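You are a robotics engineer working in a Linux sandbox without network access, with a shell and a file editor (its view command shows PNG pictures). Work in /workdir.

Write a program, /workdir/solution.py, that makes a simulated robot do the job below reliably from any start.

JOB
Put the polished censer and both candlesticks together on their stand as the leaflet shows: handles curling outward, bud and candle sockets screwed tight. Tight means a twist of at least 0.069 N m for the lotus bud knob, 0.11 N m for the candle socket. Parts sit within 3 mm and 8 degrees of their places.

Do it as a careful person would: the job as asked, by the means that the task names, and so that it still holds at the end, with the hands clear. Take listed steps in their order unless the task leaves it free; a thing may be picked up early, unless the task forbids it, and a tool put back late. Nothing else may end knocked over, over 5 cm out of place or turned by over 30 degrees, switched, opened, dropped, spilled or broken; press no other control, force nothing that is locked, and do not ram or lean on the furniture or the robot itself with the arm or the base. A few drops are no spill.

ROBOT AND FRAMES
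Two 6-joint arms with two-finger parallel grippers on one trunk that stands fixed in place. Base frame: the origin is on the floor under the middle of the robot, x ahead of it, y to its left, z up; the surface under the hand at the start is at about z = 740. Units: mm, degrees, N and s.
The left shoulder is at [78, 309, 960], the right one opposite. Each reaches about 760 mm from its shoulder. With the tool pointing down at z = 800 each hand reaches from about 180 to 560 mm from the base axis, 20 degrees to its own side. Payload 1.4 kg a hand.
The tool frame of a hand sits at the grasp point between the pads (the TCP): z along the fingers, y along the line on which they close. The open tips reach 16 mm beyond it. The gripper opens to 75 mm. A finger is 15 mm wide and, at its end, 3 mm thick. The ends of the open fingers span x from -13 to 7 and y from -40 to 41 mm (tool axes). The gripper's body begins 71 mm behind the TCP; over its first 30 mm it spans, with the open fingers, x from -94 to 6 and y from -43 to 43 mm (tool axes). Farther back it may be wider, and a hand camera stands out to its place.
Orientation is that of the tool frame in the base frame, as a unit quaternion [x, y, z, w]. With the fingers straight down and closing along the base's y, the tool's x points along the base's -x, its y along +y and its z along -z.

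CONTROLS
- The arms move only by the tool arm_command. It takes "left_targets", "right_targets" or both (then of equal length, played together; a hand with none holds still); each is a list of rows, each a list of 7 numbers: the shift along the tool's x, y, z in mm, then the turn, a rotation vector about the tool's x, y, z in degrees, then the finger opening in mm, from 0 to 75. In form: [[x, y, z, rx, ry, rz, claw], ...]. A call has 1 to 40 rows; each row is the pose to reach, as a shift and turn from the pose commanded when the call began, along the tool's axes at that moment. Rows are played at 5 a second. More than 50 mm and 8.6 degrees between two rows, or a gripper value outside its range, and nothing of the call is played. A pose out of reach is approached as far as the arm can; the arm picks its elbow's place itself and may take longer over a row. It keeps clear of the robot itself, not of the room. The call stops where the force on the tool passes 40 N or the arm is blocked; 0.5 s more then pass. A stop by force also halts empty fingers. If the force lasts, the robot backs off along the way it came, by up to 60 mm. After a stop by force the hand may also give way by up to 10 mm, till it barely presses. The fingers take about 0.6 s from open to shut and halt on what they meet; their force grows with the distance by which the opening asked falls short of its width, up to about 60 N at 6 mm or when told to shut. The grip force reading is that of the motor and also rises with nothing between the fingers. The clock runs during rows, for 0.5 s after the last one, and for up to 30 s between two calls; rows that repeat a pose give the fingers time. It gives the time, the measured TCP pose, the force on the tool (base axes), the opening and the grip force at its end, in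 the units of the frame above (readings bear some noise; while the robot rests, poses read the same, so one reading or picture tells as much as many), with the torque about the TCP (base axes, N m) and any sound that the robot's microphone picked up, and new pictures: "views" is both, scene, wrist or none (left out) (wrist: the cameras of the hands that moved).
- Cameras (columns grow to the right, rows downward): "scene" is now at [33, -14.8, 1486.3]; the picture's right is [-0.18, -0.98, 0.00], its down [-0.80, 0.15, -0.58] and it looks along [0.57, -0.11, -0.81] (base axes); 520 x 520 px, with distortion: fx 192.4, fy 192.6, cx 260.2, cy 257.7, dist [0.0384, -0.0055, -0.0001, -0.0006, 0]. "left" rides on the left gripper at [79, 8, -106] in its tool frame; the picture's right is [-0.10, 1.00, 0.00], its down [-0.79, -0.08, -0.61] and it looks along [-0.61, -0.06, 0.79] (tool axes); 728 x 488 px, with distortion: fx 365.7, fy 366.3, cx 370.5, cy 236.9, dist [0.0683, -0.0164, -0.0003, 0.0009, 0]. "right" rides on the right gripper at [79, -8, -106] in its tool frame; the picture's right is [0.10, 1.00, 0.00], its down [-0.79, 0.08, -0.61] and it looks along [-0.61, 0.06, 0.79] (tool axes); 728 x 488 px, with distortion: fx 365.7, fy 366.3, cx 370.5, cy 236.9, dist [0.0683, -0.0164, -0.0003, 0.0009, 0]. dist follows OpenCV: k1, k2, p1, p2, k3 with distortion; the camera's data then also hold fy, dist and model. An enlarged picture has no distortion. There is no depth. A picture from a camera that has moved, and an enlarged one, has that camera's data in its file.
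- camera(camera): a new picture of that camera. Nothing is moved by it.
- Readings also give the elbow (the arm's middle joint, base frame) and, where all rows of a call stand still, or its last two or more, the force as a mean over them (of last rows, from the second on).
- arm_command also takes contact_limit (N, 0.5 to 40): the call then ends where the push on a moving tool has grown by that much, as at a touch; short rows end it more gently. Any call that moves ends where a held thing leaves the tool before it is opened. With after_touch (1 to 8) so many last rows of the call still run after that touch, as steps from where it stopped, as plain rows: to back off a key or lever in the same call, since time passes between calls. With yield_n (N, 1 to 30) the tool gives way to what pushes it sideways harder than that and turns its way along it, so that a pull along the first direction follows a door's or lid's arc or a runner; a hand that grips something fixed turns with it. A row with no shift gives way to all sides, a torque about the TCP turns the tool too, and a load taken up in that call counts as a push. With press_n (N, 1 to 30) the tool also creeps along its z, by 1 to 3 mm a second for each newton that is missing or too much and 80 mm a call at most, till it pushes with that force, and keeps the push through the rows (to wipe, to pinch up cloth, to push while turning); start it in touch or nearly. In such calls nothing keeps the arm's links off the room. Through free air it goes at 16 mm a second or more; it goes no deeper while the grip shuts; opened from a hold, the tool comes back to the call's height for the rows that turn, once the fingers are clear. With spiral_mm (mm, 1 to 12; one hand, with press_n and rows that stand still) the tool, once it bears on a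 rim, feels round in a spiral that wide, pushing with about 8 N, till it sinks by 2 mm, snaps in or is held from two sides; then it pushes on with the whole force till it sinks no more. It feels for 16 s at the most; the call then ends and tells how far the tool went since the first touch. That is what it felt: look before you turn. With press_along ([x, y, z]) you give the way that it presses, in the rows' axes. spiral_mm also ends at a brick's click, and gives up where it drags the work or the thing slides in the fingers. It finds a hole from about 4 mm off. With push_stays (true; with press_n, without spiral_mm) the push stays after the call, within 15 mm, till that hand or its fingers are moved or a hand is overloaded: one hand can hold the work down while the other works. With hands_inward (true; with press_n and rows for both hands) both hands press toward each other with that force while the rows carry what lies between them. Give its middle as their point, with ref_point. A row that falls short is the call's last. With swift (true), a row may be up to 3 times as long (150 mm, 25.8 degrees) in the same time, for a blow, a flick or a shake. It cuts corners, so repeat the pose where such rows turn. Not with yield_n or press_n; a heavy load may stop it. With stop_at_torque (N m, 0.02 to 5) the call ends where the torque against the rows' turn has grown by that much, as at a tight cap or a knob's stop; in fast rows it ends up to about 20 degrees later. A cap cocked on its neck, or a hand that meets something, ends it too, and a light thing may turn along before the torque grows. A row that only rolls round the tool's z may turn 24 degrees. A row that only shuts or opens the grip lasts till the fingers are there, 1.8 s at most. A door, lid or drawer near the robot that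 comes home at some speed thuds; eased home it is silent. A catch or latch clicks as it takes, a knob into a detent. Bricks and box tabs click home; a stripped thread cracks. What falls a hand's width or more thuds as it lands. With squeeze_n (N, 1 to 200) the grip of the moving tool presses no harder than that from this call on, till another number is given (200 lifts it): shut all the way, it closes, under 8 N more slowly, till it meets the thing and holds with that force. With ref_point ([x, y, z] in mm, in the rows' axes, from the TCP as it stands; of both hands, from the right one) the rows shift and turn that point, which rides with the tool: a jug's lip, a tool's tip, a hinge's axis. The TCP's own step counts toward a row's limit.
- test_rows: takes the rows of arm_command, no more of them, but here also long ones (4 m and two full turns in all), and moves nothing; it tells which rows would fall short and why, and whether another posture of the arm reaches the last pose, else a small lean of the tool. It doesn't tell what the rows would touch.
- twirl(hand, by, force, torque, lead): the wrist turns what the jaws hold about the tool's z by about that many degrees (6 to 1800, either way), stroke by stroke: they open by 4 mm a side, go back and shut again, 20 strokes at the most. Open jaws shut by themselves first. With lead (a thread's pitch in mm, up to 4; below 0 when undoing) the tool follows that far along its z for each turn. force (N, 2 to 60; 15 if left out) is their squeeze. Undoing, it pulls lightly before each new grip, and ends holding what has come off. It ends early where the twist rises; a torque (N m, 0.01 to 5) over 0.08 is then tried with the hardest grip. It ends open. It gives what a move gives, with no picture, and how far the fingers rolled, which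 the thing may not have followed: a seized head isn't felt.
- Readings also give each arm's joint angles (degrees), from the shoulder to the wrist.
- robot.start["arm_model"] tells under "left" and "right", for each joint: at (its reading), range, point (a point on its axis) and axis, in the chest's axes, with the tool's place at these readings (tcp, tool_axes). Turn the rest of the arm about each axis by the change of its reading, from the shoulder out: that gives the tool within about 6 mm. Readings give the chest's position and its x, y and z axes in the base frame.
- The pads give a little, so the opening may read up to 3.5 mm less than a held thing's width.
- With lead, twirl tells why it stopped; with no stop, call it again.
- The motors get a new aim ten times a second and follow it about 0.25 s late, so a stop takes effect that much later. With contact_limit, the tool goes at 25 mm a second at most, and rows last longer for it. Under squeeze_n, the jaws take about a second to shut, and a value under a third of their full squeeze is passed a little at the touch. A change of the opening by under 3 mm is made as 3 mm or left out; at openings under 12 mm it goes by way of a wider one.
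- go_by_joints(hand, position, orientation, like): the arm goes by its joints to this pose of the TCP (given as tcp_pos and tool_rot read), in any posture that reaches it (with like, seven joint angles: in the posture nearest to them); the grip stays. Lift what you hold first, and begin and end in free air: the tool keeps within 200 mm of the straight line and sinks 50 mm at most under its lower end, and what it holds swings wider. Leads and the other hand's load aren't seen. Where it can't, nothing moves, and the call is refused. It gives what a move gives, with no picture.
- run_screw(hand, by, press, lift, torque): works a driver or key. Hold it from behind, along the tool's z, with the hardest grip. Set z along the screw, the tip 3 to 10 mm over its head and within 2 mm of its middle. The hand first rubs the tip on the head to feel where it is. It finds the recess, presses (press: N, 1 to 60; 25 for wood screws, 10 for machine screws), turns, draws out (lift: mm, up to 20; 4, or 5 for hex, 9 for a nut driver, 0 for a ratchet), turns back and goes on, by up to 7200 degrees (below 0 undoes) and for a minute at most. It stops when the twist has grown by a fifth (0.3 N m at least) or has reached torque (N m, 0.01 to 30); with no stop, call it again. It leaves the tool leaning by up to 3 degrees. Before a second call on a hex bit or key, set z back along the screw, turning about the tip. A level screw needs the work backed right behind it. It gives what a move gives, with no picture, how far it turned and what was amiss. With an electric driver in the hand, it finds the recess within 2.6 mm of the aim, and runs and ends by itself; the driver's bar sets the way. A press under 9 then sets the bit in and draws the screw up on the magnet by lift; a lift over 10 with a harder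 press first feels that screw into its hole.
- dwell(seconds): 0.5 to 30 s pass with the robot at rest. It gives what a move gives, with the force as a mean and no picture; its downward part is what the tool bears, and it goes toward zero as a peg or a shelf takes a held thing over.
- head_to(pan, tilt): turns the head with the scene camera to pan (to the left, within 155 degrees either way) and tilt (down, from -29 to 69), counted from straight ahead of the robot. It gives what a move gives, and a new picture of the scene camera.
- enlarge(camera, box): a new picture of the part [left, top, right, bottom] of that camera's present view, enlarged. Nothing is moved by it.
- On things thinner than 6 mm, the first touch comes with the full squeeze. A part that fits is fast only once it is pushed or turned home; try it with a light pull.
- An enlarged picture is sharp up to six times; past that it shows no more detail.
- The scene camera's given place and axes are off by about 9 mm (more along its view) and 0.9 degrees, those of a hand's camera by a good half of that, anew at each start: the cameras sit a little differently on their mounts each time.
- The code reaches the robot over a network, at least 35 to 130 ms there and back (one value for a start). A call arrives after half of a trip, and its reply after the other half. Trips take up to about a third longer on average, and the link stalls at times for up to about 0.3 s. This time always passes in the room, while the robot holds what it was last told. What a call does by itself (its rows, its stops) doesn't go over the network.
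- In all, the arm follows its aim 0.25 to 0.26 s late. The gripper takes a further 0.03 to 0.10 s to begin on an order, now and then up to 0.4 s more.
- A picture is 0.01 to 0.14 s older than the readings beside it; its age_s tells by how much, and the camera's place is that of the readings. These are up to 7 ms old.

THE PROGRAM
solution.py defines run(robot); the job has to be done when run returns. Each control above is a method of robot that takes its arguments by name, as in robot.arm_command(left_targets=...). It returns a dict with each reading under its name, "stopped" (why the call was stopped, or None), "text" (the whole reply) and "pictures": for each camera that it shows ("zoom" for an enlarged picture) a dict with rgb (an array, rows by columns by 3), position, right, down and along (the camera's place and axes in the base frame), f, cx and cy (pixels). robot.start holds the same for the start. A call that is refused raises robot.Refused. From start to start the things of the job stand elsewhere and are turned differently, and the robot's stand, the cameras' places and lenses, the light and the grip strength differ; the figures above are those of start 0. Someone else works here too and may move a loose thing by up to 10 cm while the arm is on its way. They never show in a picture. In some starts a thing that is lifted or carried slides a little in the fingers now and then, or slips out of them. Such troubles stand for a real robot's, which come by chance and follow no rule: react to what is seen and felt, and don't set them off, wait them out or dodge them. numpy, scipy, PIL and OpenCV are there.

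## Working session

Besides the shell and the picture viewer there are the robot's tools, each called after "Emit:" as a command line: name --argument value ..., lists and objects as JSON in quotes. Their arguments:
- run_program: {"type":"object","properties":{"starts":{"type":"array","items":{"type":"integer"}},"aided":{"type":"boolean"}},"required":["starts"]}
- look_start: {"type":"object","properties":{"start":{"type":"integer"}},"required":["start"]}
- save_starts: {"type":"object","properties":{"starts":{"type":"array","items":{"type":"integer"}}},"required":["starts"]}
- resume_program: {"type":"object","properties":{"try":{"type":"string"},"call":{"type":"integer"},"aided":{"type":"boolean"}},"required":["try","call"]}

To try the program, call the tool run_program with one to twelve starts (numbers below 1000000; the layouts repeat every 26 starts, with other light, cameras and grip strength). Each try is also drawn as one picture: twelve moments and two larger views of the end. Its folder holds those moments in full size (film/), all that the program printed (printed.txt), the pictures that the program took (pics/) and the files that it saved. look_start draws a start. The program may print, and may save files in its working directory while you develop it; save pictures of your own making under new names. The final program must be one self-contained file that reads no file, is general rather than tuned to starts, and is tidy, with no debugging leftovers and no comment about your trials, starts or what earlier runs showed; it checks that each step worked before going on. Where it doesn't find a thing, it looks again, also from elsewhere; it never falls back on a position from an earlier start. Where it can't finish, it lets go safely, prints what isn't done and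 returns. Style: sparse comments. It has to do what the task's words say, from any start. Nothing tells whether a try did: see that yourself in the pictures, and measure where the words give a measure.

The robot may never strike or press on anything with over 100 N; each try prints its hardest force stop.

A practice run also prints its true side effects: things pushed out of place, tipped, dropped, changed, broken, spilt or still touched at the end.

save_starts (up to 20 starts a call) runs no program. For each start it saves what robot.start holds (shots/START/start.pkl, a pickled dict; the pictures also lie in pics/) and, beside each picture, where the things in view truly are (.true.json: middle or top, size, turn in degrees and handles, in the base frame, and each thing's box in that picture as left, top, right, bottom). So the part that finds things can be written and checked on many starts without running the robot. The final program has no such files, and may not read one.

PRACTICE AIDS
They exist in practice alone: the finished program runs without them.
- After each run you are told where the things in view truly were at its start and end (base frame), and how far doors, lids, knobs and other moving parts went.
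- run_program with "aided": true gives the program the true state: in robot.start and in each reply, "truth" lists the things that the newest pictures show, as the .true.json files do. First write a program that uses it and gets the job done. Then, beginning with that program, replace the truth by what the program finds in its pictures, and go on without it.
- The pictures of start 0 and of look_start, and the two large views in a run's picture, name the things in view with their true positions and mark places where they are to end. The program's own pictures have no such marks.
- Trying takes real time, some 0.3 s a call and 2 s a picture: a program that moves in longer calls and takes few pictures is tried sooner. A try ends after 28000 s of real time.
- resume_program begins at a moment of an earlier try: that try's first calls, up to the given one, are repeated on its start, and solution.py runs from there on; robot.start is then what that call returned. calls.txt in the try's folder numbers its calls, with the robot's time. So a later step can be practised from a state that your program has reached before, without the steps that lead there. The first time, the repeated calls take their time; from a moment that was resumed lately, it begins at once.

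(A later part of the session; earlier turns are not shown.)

Emit:
run_program --starts '[14,9]' --aided true

```text
start 14: the program crashed; ended at 56 s after 35 calls; force stops 0; side effects: none; picture: runs/024_start14/film.png
truly, at the start (base frame, mm): altar stand middle [435.0, 0.0, 752.0], turned -90.0 degrees; censer plinth middle [315.0, 187.0, 751.0], turned -118.0 degrees; censer bowl middle [319.0, -317.0, 774.0], turned 103.0 degrees; censer lid middle [309.0, -20.0, 758.0], turned 90.0 degrees; censer handle middle [476.0, 372.0, 779.0], turned 3.0 degrees; candlestick foot middle [568.0, 75.0, 794.0], turned -42.0 degrees; candlestick stem middle [343.0, 403.0, 767.0], turned -77.0 degrees; wax dish middle [583.0, 345.0, 746.0], turned -66.0 degrees; censer handle middle [479.0, 316.0, 779.0], turned 3.0 degrees; candlestick foot middle [492.0, -247.0, 794.0], turned -56.0 degrees; candlestick stem middle [534.0, -65.0, 767.0], turned -85.0 degrees; wax dish middle [569.0, -147.0, 746.0], turned -91.0 degrees; lotus bud knob middle [426.0, -342.0, 750.0], turned -39.0 degrees; candle socket middle [393.0, 245.0, 751.0], turned 142.0 degrees; candle socket middle [688.0, -282.0, 751.0], turned -168.0 degrees; handle block middle [468.0, 344.0, 751.0], turned -87.0 degrees
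truly, at the end (base frame, mm): altar stand middle [435.0, 0.0, 752.0], turned -90.0 degrees; censer plinth middle [320.0, 284.0, 751.0], turned -120.0 degrees; censer bowl middle [319.0, -317.0, 774.0], turned 103.0 degrees; censer lid middle [309.0, -20.0, 758.0], turned 90.0 degrees; candlestick foot middle [568.0, 75.0, 794.0], turned -42.0 degrees; candlestick stem middle [343.0, 403.0, 767.0], turned -77.0 degrees; wax dish middle [583.0, 345.0, 746.0], turned -66.0 degrees; censer handle middle [479.0, 316.0, 779.0], turned 3.0 degrees; candlestick foot middle [492.0, -247.0, 794.0], turned -56.0 degrees; candlestick stem middle [534.0, -65.0, 767.0], turned -85.0 degrees; wax dish middle [569.0, -147.0, 746.0], turned -91.0 degrees; lotus bud knob middle [426.0, -342.0, 750.0], turned -39.0 degrees; candle socket middle [393.0, 245.0, 751.0], turned 142.0 degrees; candle socket middle [688.0, -282.0, 751.0], turned -168.0 degrees; handle block middle [468.0, 344.0, 751.0], turned -87.0 degrees
Traceback (most recent call last):
  File "solution.py", line 1434, in run
    while arm is None: arm=bring(B,kind)
                           ~~~~~^^^^^^^^
  File "solution.py", line 1352, in bring
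    pick(bench, thing, move)
    ~~~~^^^^^^^^^^^^^^^^^^^^
  File "solution.py", line 1197, in pick
    bench.slide(arm, shift(z=7) @ grasp())
                                  ~~~~~^^
  File "solution.py", line 1192, in grasp
    raise Lost(f'the {kind} is not where it was')
<run_path>.Lost: the plinth is not where it was

start 9: the program crashed; ended at 101 s after 66 calls; force stops 0; side effects: none; picture: runs/024_start9/film.png
truly, at the start (base frame, mm): altar stand middle [406.0, 67.0, 752.0], turned -80.0 degrees; censer plinth middle [584.0, 146.0, 751.0], turned 170.0 degrees; censer bowl middle [325.0, -369.0, 774.0], turned 82.0 degrees; censer lid middle [417.0, -223.0, 758.0], turned -113.0 degrees; censer handle middle [549.0, 364.0, 779.0], turned -1.0 degrees; candlestick foot middle [309.0, 387.0, 794.0], turned -98.0 degrees; candlestick stem middle [408.0, 423.0, 767.0], turned 60.0 degrees; wax dish middle [407.0, 345.0, 746.0], turned -121.0 degrees; censer handle middle [548.0, 308.0, 779.0], turned -1.0 degrees; candlestick foot middle [508.0, -301.0, 794.0], turned -130.0 degrees; candlestick stem middle [681.0, -209.0, 767.0], turned -177.0 degrees; wax dish middle [585.0, -142.0, 746.0], turned -176.0 degrees; lotus bud knob middle [570.0, 63.0, 750.0], turned 43.0 degrees; candle socket middle [288.0, 170.0, 751.0], turned 17.0 degrees; candle socket middle [273.0, -95.0, 751.0], turned -135.0 degrees; handle block middle [539.0, 337.0, 751.0], turned -91.0 degrees
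truly, at the end (base frame, mm): altar stand middle [406.0, 67.0, 752.0], turned -80.0 degrees; censer plinth middle [407.0, 67.0, 769.0], turned 100.0 degrees; censer bowl middle [317.0, -439.0, 774.0], turned 80.0 degrees; censer lid middle [417.0, -223.0, 758.0], turned -113.0 degrees; censer handle middle [549.0, 364.0, 779.0], turned -1.0 degrees; candlestick foot middle [309.0, 387.0, 794.0], turned -98.0 degrees; candlestick stem middle [408.0, 423.0, 767.0], turned 60.0 degrees; wax dish middle [407.0, 345.0, 746.0], turned -121.0 degrees; censer handle middle [548.0, 308.0, 779.0], turned -1.0 degrees; candlestick foot middle [508.0, -301.0, 794.0], turned -130.0 degrees; candlestick stem middle [681.0, -209.0, 767.0], turned -177.0 degrees; wax dish middle [585.0, -142.0, 746.0], turned -176.0 degrees; lotus bud knob middle [570.0, 63.0, 750.0], turned 43.0 degrees; candle socket middle [288.0, 170.0, 751.0], turned 17.0 degrees; candle socket middle [273.0, -95.0, 751.0], turned -135.0 degrees
Traceback (most recent call last):
  File "solution.py", line 1434, in run
    while arm is None: arm=bring(B,kind)
                           ~~~~~^^^^^^^^
  File "solution.py", line 1352, in bring
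    pick(bench, thing, move)
    ~~~~^^^^^^^^^^^^^^^^^^^^
  File "solution.py", line 1197, in pick
    bench.slide(arm, shift(z=7) @ grasp())
                                  ~~~~~^^
  File "solution.py", line 1192, in grasp
    raise Lost(f'the {kind} is not where it was')
<run_path>.Lost: the bowl is not where it was
```

```bash
cd /workdir; wc -l src/*.py dev/*.py; cat build.py; cat src/a_base.py src/b_shapes.py
```

```text
    95 src/a_base.py
   176 src/b_shapes.py
   309 src/c_vision.py
   211 src/d_arm.py
   260 src/e_world.py
   120 src/f_plan.py
   174 src/g_job.py
    28 dev/armfit.py
    49 dev/armfit2.py
    33 dev/armfit3.py
    32 dev/ba.py
    66 dev/calcams.py
    27 dev/campose.py
    12 dev/chk.py
    15 dev/dbg.py
    51 dev/fingerfit.py
     6 dev/hand.py
    64 dev/hooks.py
   100 dev/kin.py
    26 dev/layouts.py
    41 dev/models.py
    20 dev/mosaic.py
    15 dev/plays.py
    18 dev/plot.py
    11 dev/show.py
  1357 dev/sol.py
    31 dev/survey_fit.py
    19 dev/t_cal.py
    20 dev/t_find.py
    37 dev/t_fr.py
    30 dev/t_fr2.py
    16 dev/t_leaf.py
    17 dev/t_mask.py
   164 dev/vis.py
    11 dev/x1.py
    20 dev/x2.py
  3681 total
import glob,sys
def source(): return '\n\n'.join(open(f).read() for f in sorted(glob.glob('/workdir/src/*.py')))
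if __name__=='__main__':
    s=source();open('/workdir/dev/sol.py','w').write(s)
    if sys.argv[1:]==['final']: open('/workdir/solution.py','w').write(s)
    elif sys.argv[1:]: open('/workdir/solution.py','w').write(s+'\n\n'+open('/workdir/dev/hooks.py').read()+'\n\n'+open(f'/workdir/dev/{sys.argv[1]}.py').read())
"""Assembles the brass censer set on its stand in the leaflet's order.

The scene camera maps the table; outlines of the known parts are fitted to the hand cameras' pictures,
which calibrates the arms and guides each part to its seat. Units: mm, degrees.
"""
from collections import Counter, namedtuple
from functools import cache
from itertools import product

import cv2
import numpy as np
from scipy.linalg import block_diag
from scipy.optimize import linear_sum_assignment
from scipy.spatial import cKDTree
from scipy.spatial.transform import Rotation

TABLE = 740.0
SIDE = {'left': 1, 'right': -1}
inv, norm = np.linalg.inv, np.linalg.norm


class Trouble(Exception):
    """A step did not work out as planned."""


# ---------------------------------------------------------------- poses

def turn(i, j, angle):
    a = np.radians(angle)
    T = np.zeros(np.shape(a) + (4, 4)) + np.eye(4)
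    T[..., i, i] = T[..., j, j] = np.cos(a)
    T[..., j, i], T[..., i, j] = np.sin(a), -np.sin(a)
    return T


def rx(angle):
    return turn(1, 2, angle)


def ry(angle):
    return turn(2, 0, angle)


def rz(angle):
    return turn(0, 1, angle)


def shift(x=0, y=0, z=0):
    T = np.zeros(np.broadcast(x, y, z).shape + (4, 4)) + np.eye(4)
    T[..., 0, 3], T[..., 1, 3], T[..., 2, 3] = x, y, z
    return T


def pose(position, rotation):
    T = shift(*position)
    T[:3, :3] = rotation.as_matrix()
    return T


def apply(T, X):
    return X @ np.swapaxes(T[..., :3, :3], -1, -2) + (T[..., None, :3, 3] if T.ndim > 2 else T[:3, 3])


def nudge(T, d, about=None):
    """T shifted by d[:3] and turned by the rotation vector d[3:] about a point, its own origin by default."""
    about = T[:3, 3] if about is None else about
    return pose(about + d[:3], Rotation.from_rotvec(d[3:], degrees=True)) @ shift(*-about) @ T


def between(A, B):
    """The nudge that takes A to B."""
    R = Rotation.from_matrix(B[..., :3, :3] @ np.swapaxes(A[..., :3, :3], -1, -2))
    return np.concatenate([(B - A)[..., :3, 3], R.as_rotvec(degrees=True)], -1)


def spread(sigma, axes=np.eye(4)):
    """Covariance of a nudge whose deviations are given along the axes of a pose."""
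    A = block_diag(axes[:3, :3], axes[:3, :3]) * sigma
    return A @ A.T


def unit(v):
    return v / (norm(v, axis=-1, keepdims=True) + 1e-12)


def wrap(angle, period=360):
    return (angle + period / 2) % period - period / 2


def yaw(T):
    return np.degrees(np.arctan2(-T[..., 0, 1], T[..., 1, 1]))


def tilt(T):
    return np.degrees(np.arccos(np.clip(T[..., 2, 2], -1, 1)))
# ---------------------------------------------------------------- shapes

def lathe(profile, x=0, y=0):
    n = 48 if max(r for r, _ in profile) > 13 else 28
    a = np.arange(n) * 2 * np.pi / n
    return np.array([np.c_[x + r * np.cos(a), y + r * np.sin(a), np.full(n, z)] for r, z in profile])


def boxes(rings):
    return np.array([[[x1, y0, z], [x1, y1, z], [x0, y1, z], [x0, y0, z]] for x0, x1, y0, y1, z in rings], float)


def slab(profile, x=0):
    return boxes([(x - a, x + a, -b, b, z) for a, b, z in profile])


def plate(profile, half):
    return boxes([(x0, x1, -half, half, z) for x0, x1, z in profile])


class Shape:
    """A solid made of lofts (stacks of rings); a loft that runs downward is a hole."""

    def __init__(self, lofts, colour='brass', steel=(), step=1.2, cell=.5, crease=33):
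        self.solids = [L for L in lofts if L[-1, 0, 2] > L[0, 0, 2]]
        self.colour, self.cell = colour, cell
        self.corners = np.concatenate([L.reshape(-1, 3) for L in self.solids])
        self.lo, self.hi = self.corners.min(0), self.corners.max(0)
        self.mid = (self.lo + self.hi) / 2
        self.radius = norm(self.corners - self.mid, axis=1).max()
        self._sample_edges(lofts, steel, step, crease)
        self._fill(lofts)
        self._sample_skin()

    def _sample_edges(self, lofts, steel, step, crease):
        rows, tinted = [], []
        for i, L in enumerate(lofts):
            hole, ahead = L[-1, 0, 2] < L[0, 0, 2], np.roll(L, -1, 1)
            faces = unit(np.cross(ahead[:-1] - L[1:], ahead[1:] - L[:-1]))
            up = np.zeros_like(faces[:1]) + [0, 0, 1]
            capped = np.concatenate([up if hole else -up, faces, up])
            rings = np.stack([L, ahead, capped[:-1], capped[1:]], 2).reshape(-1, 4, 3)
            seams = np.stack([L[:-1], L[1:], faces, np.roll(faces, 1, 1)], 2).reshape(-1, 4, 3)
            rows += [rings, seams]
            tinted += [not hole and i not in steel] * (len(rings) + len(seams))
        E = np.concatenate(rows)
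        length = norm(E[:, 1] - E[:, 0], axis=1)
        n = np.maximum(1, np.round(length / step)).astype(int)
        i = np.repeat(np.arange(len(E)), n)
        t = (np.arange(len(i)) - np.repeat(np.cumsum(n) - n, n) + .5) / n[i]
        self.points = E[i, 0] + (E[i, 1] - E[i, 0]) * t[:, None]
        self.tangent, self.face_a, self.face_b = unit(E[i, 1] - E[i, 0]), E[i, 2], E[i, 3]
        self.length, self.tinted = (length / n)[i], np.array(tinted)[i]
        self.sharp = (self.face_a * self.face_b).sum(1) < np.cos(np.radians(crease))

    def _fill(self, lofts):
        self.origin = self.lo - 2 * self.cell
        grid = np.zeros(np.ceil((self.hi - self.lo) / self.cell).astype(int)[::-1] + 5, np.uint8)
        for L in lofts:
            hole = L[-1, 0, 2] < L[0, 0, 2]
            L = L[::-1] if hole else L
            z, inset = L[:, 0, 2], (-1 if hole else .8) * self.cell
            for k, layer in enumerate(grid):
                h = self.origin[2] + k * self.cell
                if z[0] + inset <= h <= z[-1] - inset:
                    u = np.interp(h, z, np.arange(len(z)))
                    j = min(int(u), len(z) - 2)
                    ring = (L[j] + (L[j + 1] - L[j]) * (u - j) - self.origin)[:, :2] / self.cell
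                    cv2.fillPoly(layer, [np.round(ring * 16).astype(np.int32)], int(not hole), shift=4)
        self.grid = np.array([cv2.erode(layer, np.ones((3, 3))) for layer in grid], bool)

    def _sample_skin(self):
        padded = np.pad(self.grid, 1)
        inner = np.logical_and.reduce([np.roll(padded, s, a) for s in (-1, 1) for a in range(3)])[1:-1, 1:-1, 1:-1]
        X = np.r_[self.points, np.argwhere(self.grid & ~inner)[:, ::-1] * self.cell + self.origin]
        self.skin, self.rough = (X[np.unique(np.floor(X / d), axis=0, return_index=True)[1]]
                                 for d in (max(3, 2 * self.cell), 9))

    def hides(self, T, X, eye):
        """Which of the points X the shape, standing at T, hides from the eye."""
        X = (X - T[:3, 3]) @ T[:3, :3]
        ray = (eye - T[:3, 3]) @ T[:3, :3] - X
        far = norm(ray, axis=1)
        ray = ray / far[:, None] + 1e-9
        a, b = (self.lo - X) / ray, (self.hi - X) / ray
        t0 = np.maximum(np.minimum(a, b).max(1), 2.4 * self.cell)
        t1 = np.minimum(np.maximum(a, b).min(1), far)
        hidden = t1 > t0
        t = t0[hidden, None] + (t1 - t0)[hidden, None] * np.linspace(0, 1, 48) ** 1.3
        at = (X[hidden, None] + ray[hidden, None] * t[..., None] - self.origin) / self.cell + .5
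        at = np.clip(at.astype(np.int32), 0, np.array(self.grid.shape[::-1]) - 1)
        hidden[hidden] = self.grid[at[..., 2], at[..., 1], at[..., 0]].any(1)
        return hidden


LEGS = [(x, y) for x in (-21, 21) for y in (-14, 14)]
EAR, RECESS = 44.2, 115
SHAPES = {
    'stand': Shape([slab([(155, 48, 0), (155, 48, 25)]), slab([(36.6, 26.6, 25), (36.6, 26.6, 19)])]
                   + [lathe([(26.7, 25), (26.7, 19)], x) for x in (-RECESS, RECESS)], 'wood', step=2.5, cell=1),
    'block': Shape([slab([(60, 35, 0), (60, 35, 22)])], 'wood', step=2.5, cell=1),
    'leaflet': Shape([boxes([(-211, 211, -91, -80, 0), (-211, 211, 91, 102, 266)])], 'paper', step=6, cell=3),
    'plinth': Shape([slab([(35, 25, 0), (36, 26, 1), (36, 26, 12), (35.4, 25.4, 12.7)]),
                     slab([(33, 24, 12.7), (33, 24, 22)])] + [lathe([(5.15, 22), (5.15, 15)], *p) for p in LEGS]),
    'bowl': Shape([lathe([(14.6, 17.9), (32.7, 28.8), (36.5, 37.8), (36.5, 43.6), (33.9, 51.9), (27.4, 58.1),
                          (27, 68.8)])]
                  + [lathe([(2, 0), (3.9, 1.4), (3.9, 10.6), (7, 21.5), (7, 24)], *p) for p in LEGS]
                  + [slab([(11.5, 6.9, 36.7), (11.5, 6.9, 53.3)], x) for x in (-44.5, 44.5)]
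                  + [lathe([(23.9, 68.8), (23.9, 30)])]
                  + [slab([(3.4, 3.35, 53.3), (3.4, 3.35, 40.3)], x) for x in (-EAR, EAR)]),
    'lid': Shape([lathe([(21.5, 0), (23.4, 2), (23.4, 6.5)]),
                  lathe([(28, 6), (28, 15), (22, 22), (10, 27), (2.5, 27.7)]),
                  lathe([(2.5, 27.4), (2.5, 35.6), (1.5, 36.6)])], steel=[2]),
    'bud': Shape([lathe([(8.6, 0), (10, 3.6), (10, 14.3), (6.2, 23.2), (.8, 30.5)]),
                  lathe([(2.8, 11), (2.8, 1), (3.8, 0)])], step=.8),
    'handle': Shape([slab([(2.2, 2.2, 0), (3, 3, 1.5), (3, 3, 12)]),
                     plate([(-7.5, 7.5, 12.3), (-5.5, 5.5, 38), (-1.4, 11, 46), (3, 17.5, 54.5), (16, 17.5, 57.2)], 3),
                     plate([(17.5 - 6.3 * np.cos(a), 17.5 + 6.3 * np.cos(a), 51 + 6.3 * np.sin(a))
                            for a in np.linspace(-1.4, 1.4, 9)], 3.4)], step=.8),
    'foot': Shape([lathe([(25, 0), (26, 1), (26, 15), (15, 21), (9, 28.5), (11, 33.3)]),
                   lathe([(3, 33.3), (3, 107.3), (1.8, 108.5)])], steel=[1]),
    'stem': Shape([lathe([(11.5, 0), (11.5, 4), (7, 8), (7.5, 13), (12, 21), (12, 34), (7.5, 42), (7, 47), (11.5, 51),
                          (11.5, 55)]), lathe([(4.8, 55), (3.6, 54), (3.6, 0)])]),
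    'dish': Shape([lathe([(22, 0), (28, 4), (28, 13)]), lathe([(26, 13), (26, 4), (20, 3.5)]),
                   lathe([(10, 3.5), (10, 10)]), lathe([(3.6, 10), (3.6, 0)])]),
    'socket': Shape([lathe([(9, 0), (11, 5), (11, 27), (12.5, 30)]), lathe([(8, 30), (8, 15)]),
                     lathe([(3.3, 11), (3.3, 1), (4.4, 0)])], step=.8),
}
NEEDED = Counter(stand=1, block=1, leaflet=1, plinth=1, bowl=1, lid=1, bud=1, handle=2, foot=2, stem=2, dish=2,
                 socket=2)
ROUND = {'lid', 'bud', 'foot', 'stem', 'dish', 'socket'}
FALLEN = {'bud': [ry(90)], 'socket': [ry(87), ry(180)], 'stem': [ry(90)], 'handle': [rx(90), rx(-90)]}

# A finger's sections from its root to its tip: z, back x, front x, inner y, outer y.
FINGER = np.array([(-71, -94, 8, 2.5, 28), (-44, -58.9, 7.2, 2.5, 18.4), (-29.7, -42.2, 7.2, .7, 12.5),
                   (-13.1, -28.8, 6.8, 0, 6.2), (14, -9.1, 6.1, 0, 1.9), (16, -4.6, 3.8, 0, .7)])


def finger_loft(side, gap=0, grow=0):
    rings = [[(front + grow, inner - grow, z), (front + grow, outer + grow, z),
              (back - grow, (outer if z > 0 else .7 * outer) + grow, z), (back - grow, inner - grow, z)][::side]
             for z, back, front, inner, outer in FINGER]
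    L = (np.array(rings) + [0, gap / 2, 0]) * [1, side, 1]
    L[-1, :, 2] += grow
    return L


FINGER_SHAPES = {side: Shape([finger_loft(side, grow=.8)], None, step=4, cell=1) for side in (1, -1)}
PALM_SHAPE = Shape([slab([(55, 100, -110), (55, 100, -58)], -42)], None, step=20, cell=4)


class Body:
    """A shape at a pose. With a covariance, a fit may move it; it also follows its base."""

    def __init__(self, shape, T, cov=None, base=None):
        self.shape, self.T, self.cov, self.base = shape, T, cov, base
        self.score = self.seen = self.contrast = 0

    @property
    def centre(self):
        return apply(self.T, self.shape.mid)

    def chain(self):
        """The body and all that it rests on."""
        return [self] + (self.base.chain() if self.base else [])


class Thing(Body):
    def __init__(self, kind, T):
        super().__init__(SHAPES[kind], T)
        self.kind = kind


def resting(kind, T, height=TABLE):
    """T, raised or lowered till the shape stands on a level surface."""
    return shift(z=height - apply(T, SHAPES[kind].corners)[:, 2].min()) @ T
```

```bash
cd /workdir; cat src/c_vision.py
```

```text
# ---------------------------------------------------------------- pictures

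def camera_pose(pic):
    return pose(pic['position'], Rotation.from_matrix(np.c_[pic['right'], pic['down'], pic['along']]))


def stitch(pics):
    """One picture out of enlargements that share their viewpoint."""
    f = min(p['f'] for p in pics)
    ends = np.array([(np.array([(0, 0), p['rgb'].shape[1::-1]]) - (p['cx'], p['cy'])) / p['f'] for p in pics])
    lo, hi = ends[:, 0].min(0), ends[:, 1].max(0)
    size, centre = tuple(int(v) for v in (hi - lo) * f), -lo * f
    total = 0
    for p in pics:
        k = f / p['f']
        ramps = [np.minimum(np.arange(n) + 1, n - np.arange(n)).clip(0, 30) for n in p['rgb'].shape[:2]]
        weight = np.minimum.outer(*ramps)[..., None] ** 2
        place = np.array([[k, 0, centre[0] - k * p['cx']], [0, k, centre[1] - k * p['cy']]])
        total = total + cv2.warpAffine(np.dstack([p['rgb'] * weight, weight]).astype(np.float32), place, size)
    rgb = (total[..., :3] / np.maximum(total[..., 3:], 1e-3)).round().astype(np.uint8)
    return dict(pics[0], rgb=rgb, f=f, cx=centre[0], cy=centre[1])


class View:
    """A picture without distortion and the pose T of its camera."""

    def __init__(self, pic, T=None):
        self.rgb, self.f, self.c = pic['rgb'], pic['f'], np.array([pic['cx'], pic['cy']])
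        if 'dist' in pic:
            K, plain = (np.array([[self.f, 0, self.c[0]], [0, fy, self.c[1]], [0, 0, 1]]) for fy in (pic['fy'], self.f))
            self.rgb = cv2.undistort(self.rgb, K, np.array(pic['dist']), None, plain)
        self.T = camera_pose(pic) if T is None else T
        self.size = np.array(self.rgb.shape[1::-1])
        self.valid = cv2.erode(self.rgb.any(2).astype(np.uint8), np.ones((9, 9)), borderValue=0) > 0
        self._levels, self._masks = {}, None

    def level(self, blur):
        if blur not in self._levels:
            self._levels[blur] = np.log(cv2.GaussianBlur(self.rgb.astype(np.float32), (0, 0), blur) + 25)
        return self._levels[blur]

    def mask(self, colour):
        if self._masks is None:
            L = np.log(cv2.GaussianBlur(self.rgb.astype(np.float32), (0, 0), 1) + 6)
            red, warm = L[..., 0] - L[..., 1], L[..., 1] - L[..., 2]
            blue = (red + warm < -.12) & (warm < 0)
            if blue.mean() > .05:
                red = red - np.clip(np.median(red[blue]) + .15, -.08, .08)
                warm = warm - np.clip(np.median(warm[blue]) + .13, -.08, .08)
            brass = (warm > .28 + .8 * np.maximum(red, 0)) & (red > -.15)
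            masks = dict(table=(red + warm < -.13) & (warm < 0), brass=brass, wood=(red > .17) & (warm < .1 + .9 * red))
            masks['paper'] = ~masks['table'] & ~masks['wood'] & (L[..., 1] > 4.3)
            self._masks = {k: cv2.morphologyEx(m.astype(np.uint8), cv2.MORPH_CLOSE, np.ones((3, 3)))
                           for k, m in masks.items()}
        return self._masks[colour]

    def local(self, X):
        return (X - self.T[:3, 3]) @ self.T[:3, :3]

    def project(self, X):
        X = self.local(X)
        return self.f * X[..., :2] / np.maximum(X[..., 2:], 1) + self.c

    def on_level(self, u, height):
        ray = self.T[:3, :3] @ np.r_[(u - self.c) / self.f, 1]
        return self.T[:3, 3] + ray * (height - self.T[2, 3]) / min(ray[2], -1e-3)

    def paint(self, image, body, origin=0, scale=1, value=1):
        for L in body.shape.solids:
            X = apply(body.T, L)
            if self.local(X)[..., 2].min() > 10:
                u = np.round(((self.project(X) - origin + .5) / scale - .5) * 16).astype(np.int32)
                for j in range(len(L) - 1):
                    cv2.fillConvexPoly(image, cv2.convexHull(u[j:j + 2].reshape(-1, 2)), value, shift=4)
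        return image


def read_at(image, u):
    u = u.astype(np.float32).reshape(len(u), -1, 2)
    return cv2.remap(image, u[..., 0], u[..., 1], cv2.INTER_LINEAR, borderMode=cv2.BORDER_REPLICATE)


# ---------------------------------------------------------------- fitting shapes to pictures

Outline = namedtuple('Outline', 'X u normal rim spacing')


def outline(view, body, blockers, most=400, border=0):
    """Points on the body's visible edges, with their pixels and outward normals in the picture."""
    shape, eye = body.shape, view.T[:3, 3]
    toward = (eye - body.T[:3, 3]) @ body.T[:3, :3] - shape.points
    a, b = (np.einsum('ij,ij->i', face, toward) > 0 for face in (shape.face_a, shape.face_b))
    k = np.flatnonzero((a != b) | (a & shape.sharp))
    X = apply(body.T, shape.points[k])
    u = view.project(X)
    keep = (view.local(X)[:, 2] > 20) & (u > -border).all(1) & (u < view.size - 1 + border).all(1)
    if not border:
        keep[keep] = view.valid[tuple(u[keep].astype(int).T[::-1])]
    stride = 1 + keep.sum() // (2 * most)
    k, X = k[keep][::stride], X[keep][::stride]
    sight = unit(body.centre - eye)
    for other in blockers:
        off = other.centre - eye
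        if len(k) and norm(np.cross(off, sight)) < other.shape.radius + shape.radius * 1.3:
            keep = ~other.shape.hides(other.T, X, eye)
            k, X = k[keep], X[keep]
    u, R = view.project(X), .1 * body.T[:3, :3].T
    along = view.project(X + shape.tangent[k] @ R) - u
    normal = unit(along[:, ::-1] * [1, -1])
    outward = view.project(X + (shape.face_a + shape.face_b)[k] @ R) - u
    normal *= np.where((outward * normal).sum(1) < 0, -1, 1)[:, None]
    keep = norm(along, axis=1) * view.local(X)[:, 2] / view.f > .025
    spacing = norm(along, axis=1) * 10 * shape.length[k] * stride
    return Outline(X[keep], u[keep], normal[keep], ((a != b) & shape.tinted)[k][keep], spacing[keep])


def edges(view, line, reach):
    """Offsets along each normal, and how much each looks like an edge."""
    step = max(1, round(reach / 16))
    d = np.arange(-np.ceil(reach / step) - 2, np.ceil(reach / step) + 3) * step
    aside = line.normal[:, ::-1] * [-1.5 * step, 1.5 * step]
    rays = [read_at(view.level(.8 * step), (line.u + s * aside)[:, None] + line.normal[:, None] * d[:, None])
            for s in (-1, 0, 1)]
    mean = sum(rays) / 3
    slope = norm(mean[:, 2:] - mean[:, :-2], axis=2)
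    a, b, c = slope[:, :-2], slope[:, 1:-1], slope[:, 2:]
    peak = (b > a) & (b >= c) & (b > .025)
    clean = np.maximum(b - .7 * norm(rays[2] - rays[0], axis=2)[:, 2:-2], 0) ** 2
    offset = d[2:-2] + peak * step * .5 * (a - c) / np.minimum(a - 2 * b + c, -1e-9)
    return offset, peak * clean / (clean + .06 ** 2)


def pixel_rates(view, line, about):
    X = view.local(line.X)
    g = np.c_[line.normal, -(line.normal * X[:, :2]).sum(1) / X[:, 2]] * view.f / X[:, 2:] @ view.T[:3, :3].T
    return np.c_[g, np.radians(np.cross(line.X - about, g))]


def fit(view, bodies, others=(), camera=None, reach=(12, 6, 3)):
    """Moves the free bodies, and the camera if it has a covariance, so that the outlines meet the edges."""
    free = [b for b in bodies if b.cov is not None]
    prior = block_diag(*[inv(c) for c in [np.eye(6) * 1e-9 if camera is None else camera] + [b.cov for b in free]])
    total, H = np.zeros(len(prior)), prior
    for px in reach:
        data = {}
        for body in bodies:
            body.score = body.seen = 0
            line = outline(view, body, [*bodies, *others])
            if len(line.u) >= 8:
                J = np.zeros((len(line.u), len(prior)))
                J[:, :6] = -pixel_rates(view, line, view.T[:3, 3])
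                for i, mover in enumerate(free, 1):
                    if mover in body.chain():
                        J[:, 6 * i:6 * i + 6] = pixel_rates(view, line, mover.T[:3, 3])
                data[body] = (*edges(view, line, px), J, np.minimum(line.spacing / 60, .1), line)
        if not data:
            break
        offset, strength, J, share = (np.concatenate([row[i] for row in data.values()]) for i in range(4))
        d = np.zeros(len(prior))
        for s in np.geomspace(px / 2, max(px / 6, .6), 8):
            miss = offset - (J @ d)[:, None]
            p = strength * np.exp(-.5 * (miss / s) ** 2)
            p *= share[:, None] / (p.sum(1, keepdims=True) + .15) / s ** 2
            H = (J.T * p.sum(1)) @ J + prior
            d = d + np.linalg.solve(H, J.T @ (p * miss).sum(1) - prior @ (total + d))
        total += d
        for body, (offset, strength, J, share, line) in data.items():
            hit = (strength * np.exp(-.5 * (offset - (J @ d)[:, None]) ** 2)).max(1)
            body.score, body.seen = np.average(hit, weights=line.spacing), line.spacing.sum()
            if body.shape.colour and line.rim.any():
                sides = read_at(view.mask(body.shape.colour), line.u[:, None] + line.normal[:, None] * [[-4], [4]])
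                body.fill, body.contrast = sides[line.rim, 0].mean(), (sides[line.rim] @ [1., -1.]).mean()
        view.T = nudge(view.T, d[:6])
        pivots = {b: b.T[:3, 3] for b in free}
        for body in bodies:
            for mover in body.chain():
                if mover in pivots:
                    body.T = nudge(body.T, d[6:].reshape(-1, 6)[free.index(mover)], pivots[mover])
    return inv(H)[:6, :6]


def search(view, bodies, others, cov, about, rng):
    """The common nudge of the bodies, within its covariance, that lays them best over their colours."""
    lines = {b: outline(view, b, [b, *others], 60, view.f * .2) for b in bodies}
    mean, scatter, info = np.zeros(6), 1.5 * cov, inv(cov)
    for n, blur in ((2500, 6), (800, 5), (500, 3), (400, 2), (400, 2)):
        blur *= view.f / 365
        d = rng.multivariate_normal(mean, scatter, n)
        R = Rotation.from_rotvec(d[:, 3:], degrees=True).as_matrix()
        soft = {c: cv2.GaussianBlur((view.mask(c) * view.valid).astype(np.float32), (0, 0), blur)
                for c in {b.shape.colour for b in bodies}}
        score = -np.einsum('ni,ij,nj->n', d, info, d)
        for body, line in lines.items():
            if line.rim.any():
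                u = view.project((line.X[line.rim] - about) @ R.transpose(0, 2, 1) + (about + d[:, :3])[:, None])
                step = line.normal[line.rim] * blur
                gain = read_at(soft[body.shape.colour], u - step) - read_at(soft[body.shape.colour], u + step)
                gain *= ((u > blur * 3) & (u < view.size - blur * 3)).all(2)
                score += gain @ line.spacing[line.rim] * 365 / view.f
        elite = d[np.argsort(-score)[:12]]
        mean, scatter = elite[0], (elite - elite[0]).T @ (elite - elite[0]) / 24 + scatter * .08
    return mean


# ---------------------------------------------------------------- finding things

def level_cov(lateral, turning):
    return spread([lateral, lateral, .2, .2, .2, turning])


def ways_to_rest(kind):
    upright = [0] if kind in ROUND else np.arange(0, 360 if kind == 'leaflet' else 180, 10)
    ways = [] if kind == 'handle' else [rz(upright)]
    ways += [rz([0] if kind in ROUND and tilt(T) > 170 else np.arange(0, 360, 20)) @ T for T in FALLEN.get(kind, ())]
    return ways


def judge(view, thing, others, blob):
    """Fits a guessed thing and rates it by its edges and by how well it covers its blob."""
    px = view.f / view.local(thing.centre)[2]
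    thing.cov = level_cov(8, 12)
    fit(view, [thing], others, reach=np.array([.25, .1, 0, 0]) * px * min(thing.shape.radius, 60) + 3)
    stamp = view.paint(np.zeros_like(blob), thing) * view.valid
    shared, own, whole = (cv2.countNonZero(m) for m in (stamp & blob, stamp, blob))
    thing.rating = .5 * thing.score + shared / max(own, 1) * (shared / whole) ** .7
    return thing


def guesses(view, kind, spot, votes):
    """The placings of a kind of thing near a pixel that gather the most votes."""
    shape = SHAPES[kind]
    spot = view.on_level(spot, TABLE + min(shape.mid[2], 25))
    px = view.f / view.local(spot)[2]
    scale = max(1, round(px * shape.radius / 22))
    half = int(px * shape.radius / scale * 1.15) + 2
    corner = np.round(view.project(spot)) - 2 * half * scale
    place = np.array([[1, 0, -corner[0]], [0, 1, -corner[1]]])
    window = cv2.resize(cv2.warpAffine(votes, place, (4 * half * scale,) * 2), (4 * half,) * 2,
                        interpolation=cv2.INTER_AREA)
    for way in ways_to_rest(kind):
        found = []
        for R in way:
            thing = Thing(kind, resting(kind, R @ shift(*-shape.mid)))
            thing.T = shift(*(view.on_level(view.project(spot), thing.centre[2]) - thing.centre)) @ thing.T
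            stamp = view.paint(np.zeros((2 * half,) * 2, np.float32), thing, corner + half * scale, scale)
            _, gain, _, at = cv2.minMaxLoc(cv2.matchTemplate(window, stamp, cv2.TM_CCORR))
            u = view.project(thing.centre) + (np.array(at) - half) * scale
            thing.T = shift(*(view.on_level(u, thing.centre[2]) - thing.centre)) @ thing.T
            found.append((gain * scale ** 2, thing))
        yield from sorted(found, key=lambda pair: -pair[0])[:4]


def find(view, known, others=()):
    """Things that the picture shows on the table and that are missing from the known ones."""
    blue = cv2.morphologyEx(view.mask('table'), cv2.MORPH_OPEN, np.ones((15, 15)))
    if not blue.any():
        return []
    top = cv2.fillConvexPoly(np.zeros_like(blue), cv2.convexHull(cv2.findNonZero(blue)), 1) * view.valid
    have = list(known)
    for colour in ('paper', 'wood', 'brass', 'brass'):
        if colour == 'brass':
            have += handles_in_block(view, have)
        slots = [k for k in (NEEDED - Counter(t.kind for t in have)).elements() if SHAPES[k].colour == colour]
        taken = np.zeros_like(top)
        for body in [*others] + [t for t in have if t.shape.colour in (colour, 'paper')]:
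            view.paint(taken, body)
        free = top * (1 - cv2.dilate(taken, np.ones((7, 7))))
        mask = view.mask(colour) * free
        against = (free * (1. - mask) * np.where(view.mask('table'), 1, .2)).astype(np.float32)
        mask = cv2.morphologyEx(cv2.morphologyEx(mask, cv2.MORPH_OPEN, np.ones((4, 4))), cv2.MORPH_CLOSE, np.ones((7, 7)))
        n, labels, stats, spots = cv2.connectedComponentsWithStats(mask)
        rows = []
        for i in range(1, n if slots else 0):
            area, px = stats[i, 4], view.f / view.local(view.on_level(spots[i], TABLE))[2]
            if area > {'brass': 150, 'wood': 2000, 'paper': 8000}[colour] * px ** 2:
                blob = (labels == i).astype(np.uint8)
                options = [pair for k in set(slots) for pair in guesses(view, k, spots[i], blob - against)]
                least = max(.6 * max(gain for gain, _ in options), .2 * area)
                rated = [judge(view, t, [*have, *others], blob) for gain, t in options if gain > least]
                rows.append({t.kind: t for t in sorted(rated, key=lambda t: t.rating)})
        worth = np.array([[max(row[k].rating - .75, 0) ** 2 if k in row else 0 for k in slots] for row in rows])
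        for i, j in zip(*linear_sum_assignment(worth, maximize=True)) if rows else ():
            if worth[i, j] and not any(overlap(rows[i][slots[j]], t) for t in have if t.kind != 'leaflet'):
                have.append(rows[i][slots[j]])
                have[-1].alt = {k: round(t.rating, 2) for k, t in rows[i].items()}
    return have[len(known):]


def overlap(a, b):
    if norm(a.centre - b.centre) > a.shape.radius + b.shape.radius:
        return False
    inside = [apply(inv(q.T) @ p.T, p.shape.rough) for p, q in ((a, b), (b, a))]
    return any(((X > q.shape.lo + 1) & (X < q.shape.hi - 1)).all(1).mean() > .25 for X, q in zip(inside, (b, a)))


def handles_in_block(view, have):
    new = []
    for block in (t for t in have if t.kind == 'block'):
        for x in (-28, 28):
            if sum(t.kind == 'handle' for t in have) + len(new) < NEEDED['handle']:
                ways = [Thing('handle', block.T @ shift(x, 0, 10) @ rz(a)) for a in (-90, 90)]
                for thing in ways:
                    thing.cov = level_cov(1, 2)
                    fit(view, [thing], have, reach=(4, 3))
                    thing.rating, thing.base = thing.score + .5 * thing.contrast, block
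                best = max(ways, key=lambda t: t.rating)
                if best.rating > .55 and not any(overlap(best, t) for t in have if t.kind == 'handle'):
                    new.append(best)
    return new
```

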